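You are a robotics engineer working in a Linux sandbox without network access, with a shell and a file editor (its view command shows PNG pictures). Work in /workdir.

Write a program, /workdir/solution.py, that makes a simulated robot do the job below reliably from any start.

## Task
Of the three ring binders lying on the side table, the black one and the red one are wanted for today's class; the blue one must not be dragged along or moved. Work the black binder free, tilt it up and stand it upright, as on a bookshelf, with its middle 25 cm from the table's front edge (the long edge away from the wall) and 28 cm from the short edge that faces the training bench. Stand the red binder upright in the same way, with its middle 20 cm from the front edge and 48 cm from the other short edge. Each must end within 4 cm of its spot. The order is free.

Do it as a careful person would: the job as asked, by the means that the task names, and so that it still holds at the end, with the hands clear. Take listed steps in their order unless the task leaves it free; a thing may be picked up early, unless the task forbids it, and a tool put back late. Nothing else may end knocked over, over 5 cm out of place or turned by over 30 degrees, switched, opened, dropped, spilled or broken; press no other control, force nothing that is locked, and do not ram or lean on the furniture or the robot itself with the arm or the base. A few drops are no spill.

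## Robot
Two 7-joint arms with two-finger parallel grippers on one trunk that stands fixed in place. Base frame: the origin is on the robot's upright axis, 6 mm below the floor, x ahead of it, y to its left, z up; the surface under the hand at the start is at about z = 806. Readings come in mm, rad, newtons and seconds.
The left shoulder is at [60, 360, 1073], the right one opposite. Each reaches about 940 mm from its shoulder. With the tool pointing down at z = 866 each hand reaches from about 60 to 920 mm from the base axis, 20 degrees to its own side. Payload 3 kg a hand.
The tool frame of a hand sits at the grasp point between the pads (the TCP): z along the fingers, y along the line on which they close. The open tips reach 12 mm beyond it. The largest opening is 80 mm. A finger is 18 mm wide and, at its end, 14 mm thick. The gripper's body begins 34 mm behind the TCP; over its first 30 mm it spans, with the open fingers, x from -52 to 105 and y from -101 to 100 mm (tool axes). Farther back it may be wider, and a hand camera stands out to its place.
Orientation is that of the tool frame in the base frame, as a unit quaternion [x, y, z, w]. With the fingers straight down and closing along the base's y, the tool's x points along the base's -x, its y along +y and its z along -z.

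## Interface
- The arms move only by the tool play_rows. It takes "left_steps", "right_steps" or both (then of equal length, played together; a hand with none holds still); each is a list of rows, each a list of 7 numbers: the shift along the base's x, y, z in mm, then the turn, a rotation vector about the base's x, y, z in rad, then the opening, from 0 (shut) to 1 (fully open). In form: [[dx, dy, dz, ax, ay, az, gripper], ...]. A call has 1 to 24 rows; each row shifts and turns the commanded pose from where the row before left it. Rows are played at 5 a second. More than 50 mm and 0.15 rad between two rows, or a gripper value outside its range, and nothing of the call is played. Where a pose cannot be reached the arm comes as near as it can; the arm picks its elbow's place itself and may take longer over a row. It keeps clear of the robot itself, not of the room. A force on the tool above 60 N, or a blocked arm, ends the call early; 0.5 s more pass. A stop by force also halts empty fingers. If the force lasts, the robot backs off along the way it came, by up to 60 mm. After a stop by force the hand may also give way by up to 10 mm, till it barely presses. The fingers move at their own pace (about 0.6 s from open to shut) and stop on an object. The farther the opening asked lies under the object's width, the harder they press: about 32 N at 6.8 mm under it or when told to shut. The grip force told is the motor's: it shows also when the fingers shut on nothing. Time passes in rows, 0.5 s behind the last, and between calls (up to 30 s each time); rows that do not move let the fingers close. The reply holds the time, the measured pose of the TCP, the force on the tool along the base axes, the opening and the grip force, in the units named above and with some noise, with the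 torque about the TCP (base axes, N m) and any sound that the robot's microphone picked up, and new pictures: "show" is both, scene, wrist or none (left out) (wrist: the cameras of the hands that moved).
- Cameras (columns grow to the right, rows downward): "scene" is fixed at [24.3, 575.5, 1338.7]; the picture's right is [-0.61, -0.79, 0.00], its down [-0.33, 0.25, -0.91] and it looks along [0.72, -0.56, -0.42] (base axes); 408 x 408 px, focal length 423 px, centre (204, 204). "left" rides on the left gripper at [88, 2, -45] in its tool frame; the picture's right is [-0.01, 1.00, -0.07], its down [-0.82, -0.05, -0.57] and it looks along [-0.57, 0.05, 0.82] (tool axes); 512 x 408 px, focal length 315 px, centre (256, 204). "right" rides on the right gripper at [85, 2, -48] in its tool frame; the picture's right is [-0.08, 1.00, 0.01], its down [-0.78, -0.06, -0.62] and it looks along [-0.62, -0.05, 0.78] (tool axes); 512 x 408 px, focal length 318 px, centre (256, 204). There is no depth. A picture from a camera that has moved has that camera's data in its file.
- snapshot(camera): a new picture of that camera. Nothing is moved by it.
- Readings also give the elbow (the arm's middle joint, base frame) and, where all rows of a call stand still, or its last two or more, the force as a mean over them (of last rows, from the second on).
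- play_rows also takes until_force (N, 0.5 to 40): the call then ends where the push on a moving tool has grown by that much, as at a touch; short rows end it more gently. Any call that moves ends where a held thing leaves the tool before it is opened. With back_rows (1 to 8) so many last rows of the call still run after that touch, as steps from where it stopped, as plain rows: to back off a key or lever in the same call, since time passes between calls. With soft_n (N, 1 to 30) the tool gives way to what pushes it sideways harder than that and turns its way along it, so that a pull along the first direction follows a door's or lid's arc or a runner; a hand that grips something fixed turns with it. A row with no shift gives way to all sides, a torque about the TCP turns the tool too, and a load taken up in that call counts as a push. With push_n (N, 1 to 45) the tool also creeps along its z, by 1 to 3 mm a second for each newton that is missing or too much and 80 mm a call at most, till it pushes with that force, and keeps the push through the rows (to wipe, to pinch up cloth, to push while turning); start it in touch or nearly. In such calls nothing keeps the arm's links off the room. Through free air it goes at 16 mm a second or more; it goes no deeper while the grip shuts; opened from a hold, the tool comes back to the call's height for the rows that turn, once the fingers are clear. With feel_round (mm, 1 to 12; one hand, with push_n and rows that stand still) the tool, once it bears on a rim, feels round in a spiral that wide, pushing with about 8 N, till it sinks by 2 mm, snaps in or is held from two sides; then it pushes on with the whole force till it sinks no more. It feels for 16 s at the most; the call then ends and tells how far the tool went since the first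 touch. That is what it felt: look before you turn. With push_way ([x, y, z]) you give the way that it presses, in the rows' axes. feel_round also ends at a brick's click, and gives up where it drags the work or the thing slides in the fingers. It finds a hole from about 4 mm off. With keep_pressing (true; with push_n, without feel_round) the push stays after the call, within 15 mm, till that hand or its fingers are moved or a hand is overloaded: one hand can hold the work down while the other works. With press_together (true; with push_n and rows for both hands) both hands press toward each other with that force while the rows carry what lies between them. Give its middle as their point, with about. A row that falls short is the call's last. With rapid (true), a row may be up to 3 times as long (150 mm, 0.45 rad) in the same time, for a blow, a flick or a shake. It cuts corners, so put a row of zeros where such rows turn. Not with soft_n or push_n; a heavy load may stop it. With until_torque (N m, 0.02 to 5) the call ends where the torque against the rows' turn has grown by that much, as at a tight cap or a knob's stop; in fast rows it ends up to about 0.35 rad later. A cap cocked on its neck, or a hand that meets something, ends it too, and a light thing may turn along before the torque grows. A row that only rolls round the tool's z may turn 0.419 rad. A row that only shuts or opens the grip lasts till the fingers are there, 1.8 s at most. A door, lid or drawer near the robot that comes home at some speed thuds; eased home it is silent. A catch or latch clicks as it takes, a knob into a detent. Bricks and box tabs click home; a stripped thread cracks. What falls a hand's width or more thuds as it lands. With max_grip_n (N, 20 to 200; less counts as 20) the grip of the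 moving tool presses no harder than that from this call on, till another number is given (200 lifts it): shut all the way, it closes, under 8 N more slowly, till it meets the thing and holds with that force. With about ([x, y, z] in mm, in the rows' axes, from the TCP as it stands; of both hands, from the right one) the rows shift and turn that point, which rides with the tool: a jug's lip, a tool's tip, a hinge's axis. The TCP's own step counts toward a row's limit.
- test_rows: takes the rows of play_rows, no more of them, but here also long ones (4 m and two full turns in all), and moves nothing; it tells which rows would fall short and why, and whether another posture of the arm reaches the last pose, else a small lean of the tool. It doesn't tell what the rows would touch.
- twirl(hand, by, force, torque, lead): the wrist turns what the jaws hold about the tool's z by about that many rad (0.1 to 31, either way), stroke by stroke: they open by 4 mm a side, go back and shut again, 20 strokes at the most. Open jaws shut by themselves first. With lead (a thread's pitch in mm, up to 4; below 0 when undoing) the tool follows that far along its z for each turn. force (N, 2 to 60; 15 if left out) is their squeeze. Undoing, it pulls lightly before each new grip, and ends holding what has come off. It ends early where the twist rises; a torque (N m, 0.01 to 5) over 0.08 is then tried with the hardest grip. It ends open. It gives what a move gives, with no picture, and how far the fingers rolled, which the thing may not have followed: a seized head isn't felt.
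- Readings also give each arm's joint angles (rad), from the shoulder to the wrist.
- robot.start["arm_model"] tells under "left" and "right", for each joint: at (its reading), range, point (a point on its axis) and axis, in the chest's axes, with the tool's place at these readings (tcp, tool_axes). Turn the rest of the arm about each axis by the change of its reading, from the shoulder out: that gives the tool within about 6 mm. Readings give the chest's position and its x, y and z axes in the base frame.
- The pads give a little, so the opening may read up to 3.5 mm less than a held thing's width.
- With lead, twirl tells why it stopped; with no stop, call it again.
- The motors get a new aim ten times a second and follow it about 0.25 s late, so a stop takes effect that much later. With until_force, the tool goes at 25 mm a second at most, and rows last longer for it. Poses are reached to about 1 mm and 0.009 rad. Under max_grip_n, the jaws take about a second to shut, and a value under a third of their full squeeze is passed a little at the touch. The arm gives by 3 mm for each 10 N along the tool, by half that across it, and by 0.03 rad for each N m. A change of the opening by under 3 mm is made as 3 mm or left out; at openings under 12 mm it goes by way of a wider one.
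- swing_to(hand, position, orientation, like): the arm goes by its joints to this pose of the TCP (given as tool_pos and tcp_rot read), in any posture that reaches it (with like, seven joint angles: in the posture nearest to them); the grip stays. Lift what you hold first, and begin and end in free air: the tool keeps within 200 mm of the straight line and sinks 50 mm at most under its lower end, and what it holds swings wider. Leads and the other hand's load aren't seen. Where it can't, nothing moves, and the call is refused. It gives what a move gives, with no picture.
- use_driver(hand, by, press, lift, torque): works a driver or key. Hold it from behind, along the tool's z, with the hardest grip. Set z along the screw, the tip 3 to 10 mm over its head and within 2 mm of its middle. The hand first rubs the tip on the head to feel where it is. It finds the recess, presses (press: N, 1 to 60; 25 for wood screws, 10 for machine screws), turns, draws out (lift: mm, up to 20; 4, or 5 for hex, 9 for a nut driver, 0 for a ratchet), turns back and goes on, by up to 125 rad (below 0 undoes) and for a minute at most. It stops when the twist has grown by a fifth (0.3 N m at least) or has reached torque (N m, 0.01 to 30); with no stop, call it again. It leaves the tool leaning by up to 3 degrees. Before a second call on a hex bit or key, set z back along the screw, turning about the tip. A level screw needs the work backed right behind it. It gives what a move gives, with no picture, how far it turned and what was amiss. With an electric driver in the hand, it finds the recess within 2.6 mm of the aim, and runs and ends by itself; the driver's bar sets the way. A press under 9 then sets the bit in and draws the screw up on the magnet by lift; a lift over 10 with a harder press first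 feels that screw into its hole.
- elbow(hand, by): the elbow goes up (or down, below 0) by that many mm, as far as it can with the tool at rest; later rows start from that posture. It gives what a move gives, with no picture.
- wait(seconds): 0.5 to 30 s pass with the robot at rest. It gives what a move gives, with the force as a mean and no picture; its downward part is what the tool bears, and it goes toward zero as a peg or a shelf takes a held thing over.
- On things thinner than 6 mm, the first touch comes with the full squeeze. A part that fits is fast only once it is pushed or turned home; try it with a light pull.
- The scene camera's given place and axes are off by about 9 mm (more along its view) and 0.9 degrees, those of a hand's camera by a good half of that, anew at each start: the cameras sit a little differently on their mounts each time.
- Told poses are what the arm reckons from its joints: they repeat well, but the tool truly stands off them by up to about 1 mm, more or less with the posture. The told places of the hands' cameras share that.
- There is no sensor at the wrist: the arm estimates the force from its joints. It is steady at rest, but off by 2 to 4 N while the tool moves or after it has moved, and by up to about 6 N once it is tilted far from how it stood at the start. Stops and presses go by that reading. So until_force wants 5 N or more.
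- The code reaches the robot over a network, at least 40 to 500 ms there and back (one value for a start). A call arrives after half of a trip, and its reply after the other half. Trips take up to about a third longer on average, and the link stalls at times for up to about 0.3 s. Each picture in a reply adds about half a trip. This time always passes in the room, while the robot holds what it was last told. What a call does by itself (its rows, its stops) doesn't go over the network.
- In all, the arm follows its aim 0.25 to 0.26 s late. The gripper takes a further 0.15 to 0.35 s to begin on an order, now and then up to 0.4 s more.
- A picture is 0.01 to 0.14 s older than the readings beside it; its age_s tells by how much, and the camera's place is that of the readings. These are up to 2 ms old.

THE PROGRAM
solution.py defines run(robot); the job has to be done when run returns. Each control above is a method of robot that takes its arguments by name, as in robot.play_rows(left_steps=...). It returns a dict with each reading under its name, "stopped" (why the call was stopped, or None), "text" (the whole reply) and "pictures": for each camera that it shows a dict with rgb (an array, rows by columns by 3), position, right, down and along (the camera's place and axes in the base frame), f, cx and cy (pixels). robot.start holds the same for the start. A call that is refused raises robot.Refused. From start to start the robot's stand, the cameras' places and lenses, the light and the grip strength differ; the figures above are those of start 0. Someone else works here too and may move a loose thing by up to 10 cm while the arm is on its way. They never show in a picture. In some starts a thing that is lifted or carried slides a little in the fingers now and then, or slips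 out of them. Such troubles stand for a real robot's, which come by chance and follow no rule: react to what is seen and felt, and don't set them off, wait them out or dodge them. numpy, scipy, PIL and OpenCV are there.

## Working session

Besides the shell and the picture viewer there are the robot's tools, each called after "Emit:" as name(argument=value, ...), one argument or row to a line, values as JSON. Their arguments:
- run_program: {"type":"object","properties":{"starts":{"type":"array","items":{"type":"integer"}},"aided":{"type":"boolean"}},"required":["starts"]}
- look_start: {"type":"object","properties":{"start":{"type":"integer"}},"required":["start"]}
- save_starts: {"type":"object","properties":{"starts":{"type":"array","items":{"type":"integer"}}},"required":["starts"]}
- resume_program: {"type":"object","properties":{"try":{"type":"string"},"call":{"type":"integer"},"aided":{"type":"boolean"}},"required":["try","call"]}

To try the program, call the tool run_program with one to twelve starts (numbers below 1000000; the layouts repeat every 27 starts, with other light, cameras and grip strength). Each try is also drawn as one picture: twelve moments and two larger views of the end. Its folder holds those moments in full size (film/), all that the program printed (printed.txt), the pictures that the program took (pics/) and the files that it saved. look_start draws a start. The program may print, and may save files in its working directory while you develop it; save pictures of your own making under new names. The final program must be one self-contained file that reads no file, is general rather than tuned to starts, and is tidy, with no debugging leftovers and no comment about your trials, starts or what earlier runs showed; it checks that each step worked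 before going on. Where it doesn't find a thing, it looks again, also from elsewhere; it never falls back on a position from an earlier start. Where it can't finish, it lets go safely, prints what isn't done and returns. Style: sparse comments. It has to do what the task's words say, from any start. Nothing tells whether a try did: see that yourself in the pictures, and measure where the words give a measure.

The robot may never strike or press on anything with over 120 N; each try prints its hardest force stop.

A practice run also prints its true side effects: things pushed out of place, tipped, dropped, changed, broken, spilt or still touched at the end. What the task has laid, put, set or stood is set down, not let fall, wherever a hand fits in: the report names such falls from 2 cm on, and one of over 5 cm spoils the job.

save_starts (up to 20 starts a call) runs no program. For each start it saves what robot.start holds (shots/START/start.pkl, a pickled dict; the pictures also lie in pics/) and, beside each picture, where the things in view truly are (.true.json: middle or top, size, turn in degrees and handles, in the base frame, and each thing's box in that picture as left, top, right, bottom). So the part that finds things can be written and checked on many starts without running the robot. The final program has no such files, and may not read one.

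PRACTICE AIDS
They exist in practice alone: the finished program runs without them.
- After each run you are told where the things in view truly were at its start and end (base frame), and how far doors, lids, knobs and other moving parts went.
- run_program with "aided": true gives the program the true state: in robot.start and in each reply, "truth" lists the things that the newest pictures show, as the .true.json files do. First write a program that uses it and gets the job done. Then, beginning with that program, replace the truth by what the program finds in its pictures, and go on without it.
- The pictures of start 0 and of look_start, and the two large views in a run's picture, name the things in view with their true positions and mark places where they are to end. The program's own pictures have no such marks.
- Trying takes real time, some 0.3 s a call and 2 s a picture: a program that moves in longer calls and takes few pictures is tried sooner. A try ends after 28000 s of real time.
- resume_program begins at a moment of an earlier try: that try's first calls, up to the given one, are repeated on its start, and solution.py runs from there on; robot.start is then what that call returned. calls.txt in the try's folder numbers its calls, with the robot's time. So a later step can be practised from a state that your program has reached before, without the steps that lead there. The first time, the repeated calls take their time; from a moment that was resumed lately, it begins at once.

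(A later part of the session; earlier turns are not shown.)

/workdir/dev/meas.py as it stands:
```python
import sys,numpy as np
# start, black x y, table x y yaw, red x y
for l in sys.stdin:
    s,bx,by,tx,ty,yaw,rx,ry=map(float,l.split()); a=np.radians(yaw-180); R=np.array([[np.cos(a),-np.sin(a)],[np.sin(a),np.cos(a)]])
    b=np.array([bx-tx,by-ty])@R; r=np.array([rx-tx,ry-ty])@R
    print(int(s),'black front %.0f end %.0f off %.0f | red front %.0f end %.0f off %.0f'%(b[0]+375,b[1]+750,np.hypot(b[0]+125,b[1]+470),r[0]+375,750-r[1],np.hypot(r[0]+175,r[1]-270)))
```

Emit:
run_program(
  starts=[378927,981136,389351,348447,375367,705092,555702,65167,666107,761175,320671,284816],
)

```text
start 378927: the program ran to its end; ended at 261 s after 136 calls; force stops 0; side effects: none; picture: runs/049_start378927/film.png
truly, at the start (base frame, mm): ring binder middle [646.0, 17.0, 915.0], turned 84.0 degrees; ring binder middle [656.0, 66.0, 836.0], turned 84.0 degrees; ring binder middle [664.0, -228.0, 836.0], turned 84.0 degrees
truly, at the end (base frame, mm): ring binder middle [752.0, -435.0, 964.0], turned -98.0 degrees; side table top top [932.0, 33.0, 802.0], turned 174.0 degrees; ring binder middle [784.0, 308.0, 964.0], turned -97.0 degrees; ring binder middle [664.0, -228.0, 836.0], turned 84.0 degrees
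The black binder stands on its spot.
The red binder stands on its spot.

start 981136: the program ran to its end; ended at 190 s after 101 calls; force stops 0; side effects: none; picture: runs/049_start981136/film.png
truly, at the start (base frame, mm): ring binder middle [684.0, 30.0, 898.0], turned 85.0 degrees; side table top top [971.0, 50.0, 795.0], turned 175.0 degrees; ring binder middle [697.0, 81.0, 826.0], turned 85.0 degrees; ring binder middle [706.0, -216.0, 826.0], turned 85.0 degrees
truly, at the end (base frame, mm): ring binder middle [799.0, -422.0, 959.0], turned -95.0 degrees; side table top top [971.0, 50.0, 795.0], turned 175.0 degrees; ring binder middle [823.0, 332.0, 959.0], turned -95.0 degrees; ring binder middle [706.0, -216.0, 826.0], turned 85.0 degrees
The black binder stands on its spot.
The red binder stands on its spot.

start 389351: the program ran to its end; ended at 237 s after 134 calls; force stops 0; side effects: none; picture: runs/049_start389351/film.png
truly, at the start (base frame, mm): ring binder middle [631.0, -16.0, 905.0], turned 93.0 degrees; side table top top [900.0, 173.0, 796.0], turned -177.0 degrees; ring binder middle [621.0, 167.0, 828.0], turned 93.0 degrees; ring binder middle [636.0, -120.0, 828.0], turned 93.0 degrees
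truly, at the end (base frame, mm): ring binder middle [798.0, -314.0, 954.0], turned -87.0 degrees; side table top top [900.0, 173.0, 796.0], turned -177.0 degrees; ring binder middle [710.0, 430.0, 954.0], turned -87.0 degrees; ring binder middle [636.0, -120.0, 828.0], turned 93.0 degrees
Looking again: the black binder slipped out.
The black binder stands on its spot.
The red binder stands on its spot.

start 348447: the program ran to its end; ended at 181 s after 99 calls; force stops 0; side effects: none; picture: runs/049_start348447/film.png
truly, at the start (base frame, mm): ring binder middle [649.0, -20.0, 912.0], turned 92.0 degrees; side table top top [922.0, 163.0, 802.0], turned -178.0 degrees; ring binder middle [643.0, 166.0, 835.0], turned 92.0 degrees; ring binder middle [653.0, -124.0, 835.0], turned 92.0 degrees
truly, at the end (base frame, mm): ring binder middle [815.0, -318.0, 961.0], turned -88.0 degrees; side table top top [922.0, 163.0, 802.0], turned -178.0 degrees; ring binder middle [739.0, 426.0, 961.0], turned -88.0 degrees; ring binder middle [653.0, -124.0, 835.0], turned 92.0 degrees
The black binder stands on its spot.
The red binder stands on its spot.

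start 375367: the program ran to its end; ended at 226 s after 130 calls; force stops 0; side effects: none; picture: runs/049_start375367/film.png
truly, at the start (base frame, mm): ring binder middle [618.0, -129.0, 919.0], turned 84.0 degrees; side table top top [914.0, 14.0, 809.0], turned 174.0 degrees; ring binder middle [638.0, 53.0, 842.0], turned 84.0 degrees; ring binder middle [607.0, -233.0, 842.0], turned 84.0 degrees
truly, at the end (base frame, mm): ring binder middle [737.0, -451.0, 968.0], turned -96.0 degrees; side table top top [914.0, 14.0, 809.0], turned 174.0 degrees; ring binder middle [763.0, 300.0, 968.0], turned -97.0 degrees; ring binder middle [606.0, -233.0, 842.0], turned 84.0 degrees
Looking again: the red binder did not get all the way: its weight has gone from the hand.
The black binder stands on its spot.
The red binder stands on its spot.

start 705092: the program ran to its end; ended at 336 s after 172 calls; force stops 0; side effects: none; picture: runs/049_start705092/film.png
truly, at the start (base frame, mm): ring binder middle [637.0, 27.0, 914.0], turned 86.0 degrees; side table top top [928.0, 104.0, 807.0], turned 176.0 degrees; ring binder middle [654.0, 137.0, 839.0], turned 86.0 degrees; ring binder middle [659.0, -148.0, 839.0], turned 86.0 degrees
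truly, at the end (base frame, mm): ring binder middle [763.0, -357.0, 972.0], turned -95.0 degrees; side table top top [928.0, 104.0, 807.0], turned 176.0 degrees; ring binder middle [767.0, 382.0, 972.0], turned -94.0 degrees; ring binder middle [659.0, -148.0, 839.0], turned 86.0 degrees
Looking again: the red binder did not get all the way: its weight has gone from the hand.
Looking again: the red binder did not get all the way: its weight has gone from the hand.
The black binder stands on its spot.
The red binder stands on its spot.

start 555702: the program ran to its end; ended at 265 s after 137 calls; force stops 0; side effects: none; picture: runs/049_start555702/film.png
truly, at the start (base frame, mm): ring binder middle [646.0, -15.0, 919.0], turned 93.0 degrees; side table top top [916.0, 179.0, 810.0], turned -177.0 degrees; ring binder middle [637.0, 174.0, 843.0], turned 93.0 degrees; ring binder middle [651.0, -116.0, 843.0], turned 93.0 degrees
truly, at the end (base frame, mm): ring binder middle [816.0, -310.0, 969.0], turned -87.0 degrees; side table top top [916.0, 179.0, 810.0], turned -177.0 degrees; ring binder middle [726.0, 420.0, 969.0], turned -89.0 degrees; ring binder middle [649.0, -116.0, 843.0], turned 93.0 degrees
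The black binder stands on its spot.
The red binder stands on its spot.

start 65167: the program ran to its end; ended at 192 s after 102 calls; force stops 0; side effects: none; picture: runs/049_start65167/film.png
truly, at the start (base frame, mm): ring binder middle [667.0, 80.0, 904.0], turned 86.0 degrees; side table top top [951.0, 111.0, 800.0], turned 176.0 degrees; ring binder middle [676.0, 131.0, 832.0], turned 86.0 degrees; ring binder middle [697.0, -162.0, 832.0], turned 86.0 degrees
truly, at the end (base frame, mm): ring binder middle [794.0, -363.0, 961.0], turned -94.0 degrees; side table top top [951.0, 111.0, 800.0], turned 176.0 degrees; ring binder middle [791.0, 390.0, 961.0], turned -94.0 degrees; ring binder middle [697.0, -162.0, 832.0], turned 86.0 degrees
The black binder stands on its spot.
The red binder stands on its spot.

start 666107: the program ran to its end; ended at 212 s after 110 calls; force stops 0; side effects: none; picture: runs/049_start666107/film.png
truly, at the start (base frame, mm): ring binder middle [658.0, -37.0, 907.0], turned 84.0 degrees; side table top top [951.0, 32.0, 793.0], turned 174.0 degrees; ring binder middle [679.0, 69.0, 827.0], turned 84.0 degrees; ring binder middle [684.0, -232.0, 827.0], turned 84.0 degrees
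truly, at the end (base frame, mm): ring binder middle [783.0, -443.0, 958.0], turned -96.0 degrees; side table top top [951.0, 32.0, 793.0], turned 174.0 degrees; ring binder middle [804.0, 312.0, 958.0], turned -98.0 degrees; ring binder middle [684.0, -232.0, 827.0], turned 84.0 degrees
The black binder stands on its spot.
The red binder stands on its spot.

start 761175: the program ran to its end; ended at 211 s after 102 calls; force stops 0; side effects: none; picture: runs/049_start761175/film.png
truly, at the start (base frame, mm): ring binder middle [672.0, 3.0, 903.0], turned 83.0 degrees; side table top top [958.0, 19.0, 791.0], turned 174.0 degrees; ring binder middle [683.0, 52.0, 825.0], turned 84.0 degrees; ring binder middle [683.0, -222.0, 825.0], turned 84.0 degrees
truly, at the end (base frame, mm): ring binder middle [776.0, -432.0, 953.0], turned -96.0 degrees; side table top top [958.0, 19.0, 791.0], turned 174.0 degrees; ring binder middle [805.0, 303.0, 953.0], turned -98.0 degrees; ring binder middle [682.0, -222.0, 825.0], turned 84.0 degrees
The black binder stands on its spot.
The red binder stands on its spot.

start 320671: the program ran to its end; ended at 209 s after 108 calls; force stops 0; side effects: none; picture: runs/049_start320671/film.png
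truly, at the start (base frame, mm): ring binder middle [629.0, -18.0, 909.0], turned 93.0 degrees; side table top top [901.0, 168.0, 800.0], turned -178.0 degrees; ring binder middle [622.0, 165.0, 833.0], turned 92.0 degrees; ring binder middle [634.0, -123.0, 833.0], turned 92.0 degrees
truly, at the end (base frame, mm): ring binder middle [794.0, -318.0, 959.0], turned -88.0 degrees; side table top top [901.0, 168.0, 800.0], turned -178.0 degrees; ring binder middle [716.0, 427.0, 959.0], turned -88.0 degrees; ring binder middle [634.0, -123.0, 833.0], turned 92.0 degrees
The black binder stands on its spot.
The red binder stands on its spot.

start 284816: the program ran to its end; ended at 195 s after 104 calls; force stops 0; side effects: none; picture: runs/049_start284816/film.png
truly, at the start (base frame, mm): ring binder middle [676.0, 116.0, 909.0], turned 91.0 degrees; ring binder middle [640.0, 164.0, 836.0], turned 91.0 degrees; ring binder middle [646.0, -126.0, 836.0], turned 91.0 degrees
truly, at the end (base frame, mm): ring binder middle [800.0, -324.0, 963.0], turned -89.0 degrees; side table top top [920.0, 158.0, 804.0], turned -179.0 degrees; ring binder middle [739.0, 422.0, 964.0], turned -89.0 degrees; ring binder middle [645.0, -126.0, 836.0], turned 91.0 degrees
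The black binder stands on its spot.
The red binder stands on its spot.
```

```bash
cd /workdir/dev && cmp ../solution.py bak/final_v3.py && echo same && python3 meas.py <<'E'
378927 752 -435 932 33 174 784 308
981136 799 -422 971 50 175 823 332
389351 798 -314 900 173 -177 710 430
348447 815 -318 922 163 -178 739 426
375367 737 -451 914 14 174 763 300
705092 763 -357 928 104 176 767 382
555702 816 -310 916 179 -177 726 420
65167 794 -363 951 111 176 791 390
666107 783 -443 951 32 174 804 312
761175 776 -432 958 19 174 805 303
320671 794 -318 901 168 -178 716 427
284816 800 -324 920 158 -179 739 422
E
cd ../runs; echo slipped; grep -l "slipped out" 04[789]_*/printed.txt; echo either; grep -lE "slipped out|weight has gone" 04[789]_*/printed.txt | wc -l; echo other; grep -h "Looking again\|Not done\|Stopping" 04[789]_*/printed.txt | sort | uniq -c
```

```text
same
378927 black front 245 end 266 off 15 | red front 199 end 492 off 12
981136 black front 245 end 265 off 16 | red front 203 end 482 off 4
389351 black front 248 end 269 off 11 | red front 199 end 483 off 4
348447 black front 251 end 273 off 7 | red front 201 end 481 off 2
375367 black front 248 end 269 off 11 | red front 195 end 481 off 5
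705092 black front 243 end 279 off 8 | red front 195 end 484 off 6
555702 black front 250 end 267 off 13 | red front 198 end 499 off 20
65167 black front 251 end 266 off 14 | red front 196 end 483 off 5
666107 black front 258 end 260 off 21 | red front 200 end 487 off 7
761175 black front 241 end 282 off 9 | red front 193 end 484 off 8
320671 black front 251 end 268 off 12 | red front 199 end 485 off 5
284816 black front 247 end 270 off 10 | red front 199 end 483 off 3
slipped
047_start468195/printed.txt
048_start538900/printed.txt
049_start389351/printed.txt
either
9
other
      1 Looking again: the black binder did not get all the way: its weight has gone from the hand.
      1 Looking again: the black binder has moved.
      2 Looking again: the black binder slipped out.
     13 Looking again: the red binder did not get all the way: its weight has gone from the hand.
      1 Looking again: the red binder slipped out.
```

View /workdir/runs/049_start378927/film.png

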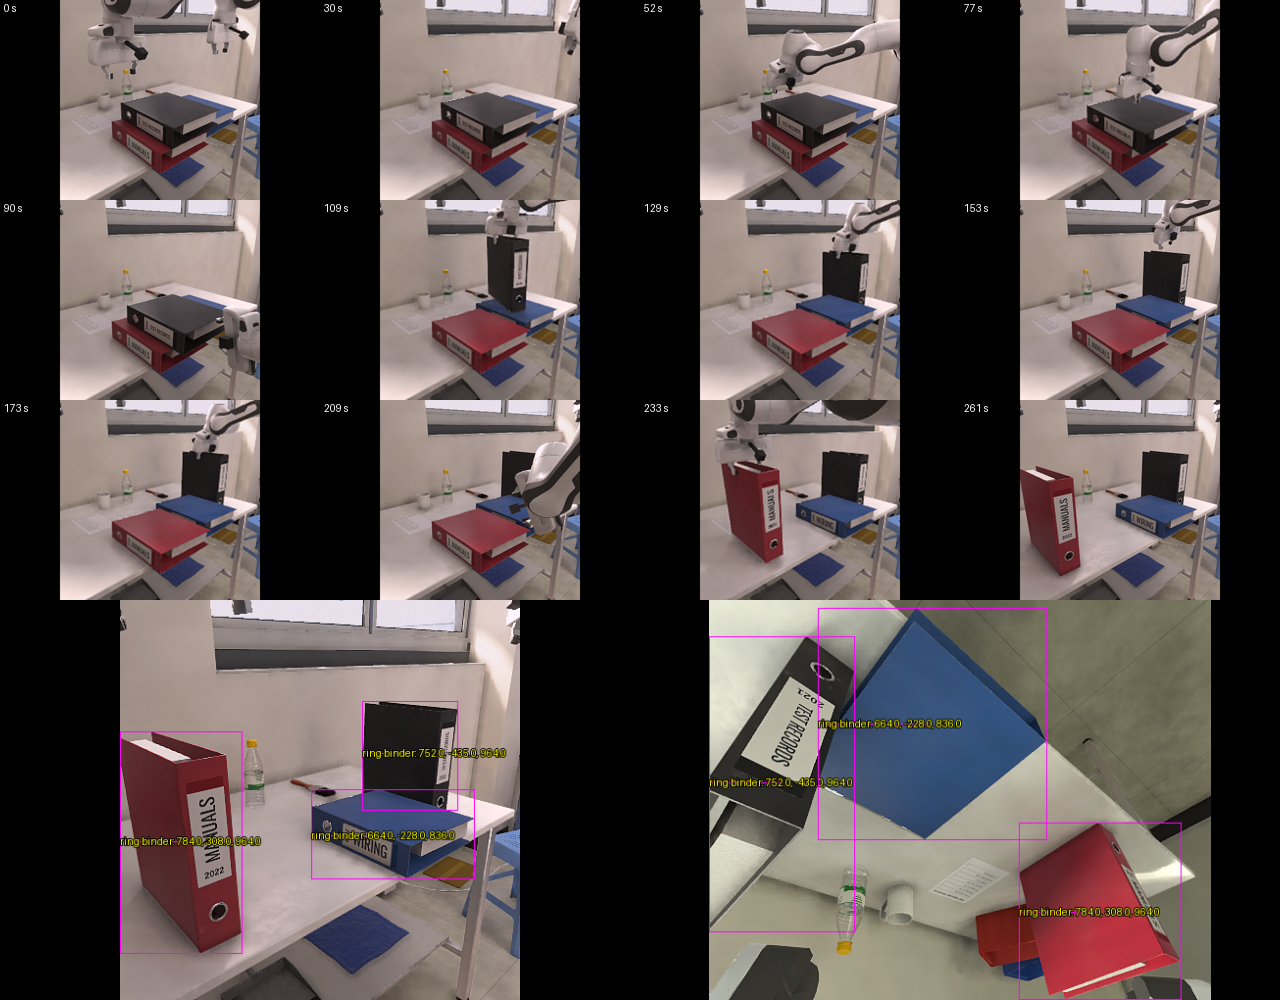

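View /workdir/runs/049_start555702/film.png

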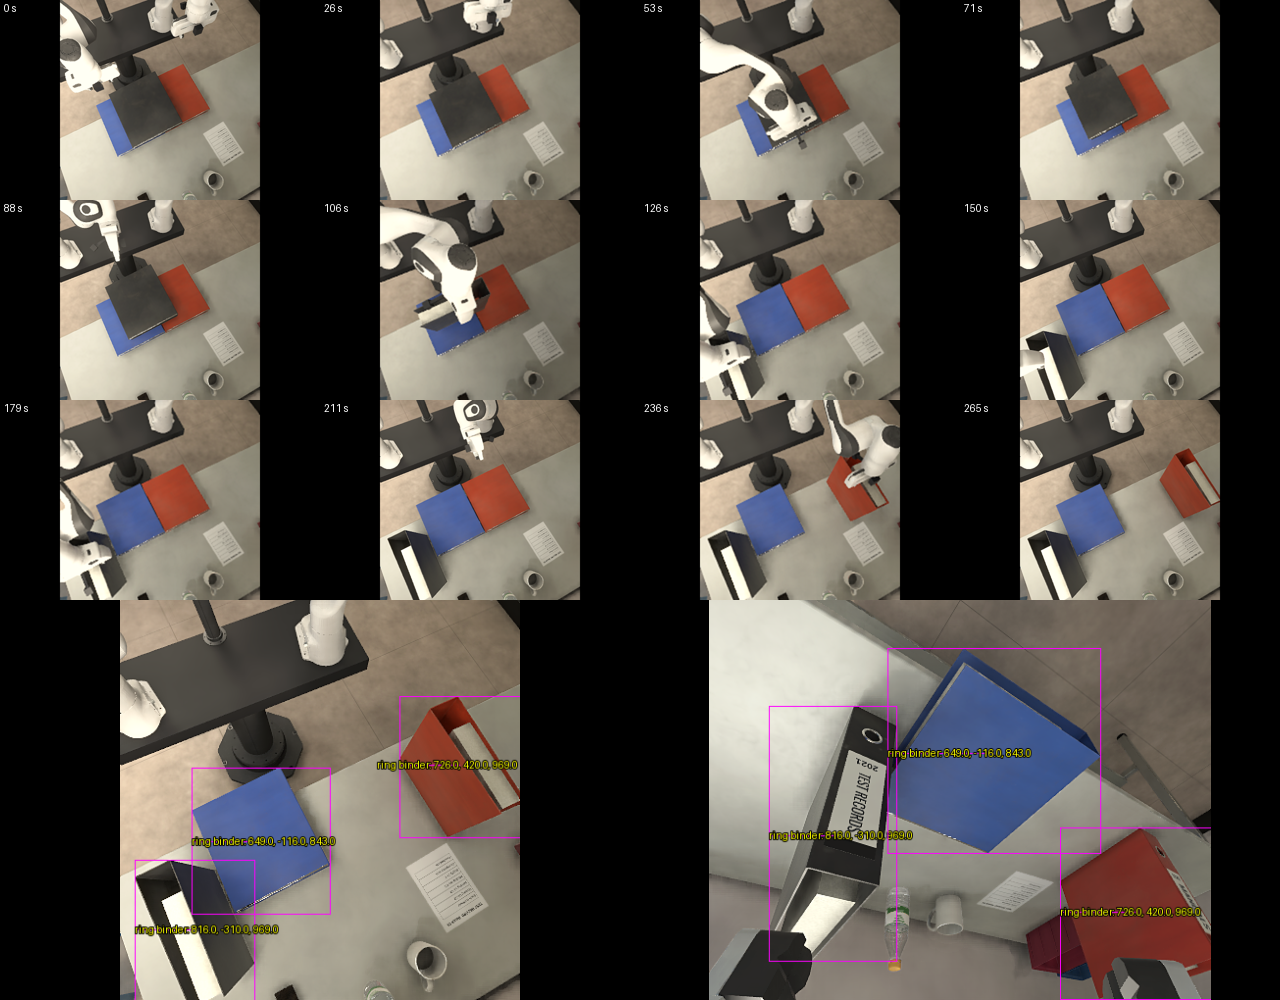

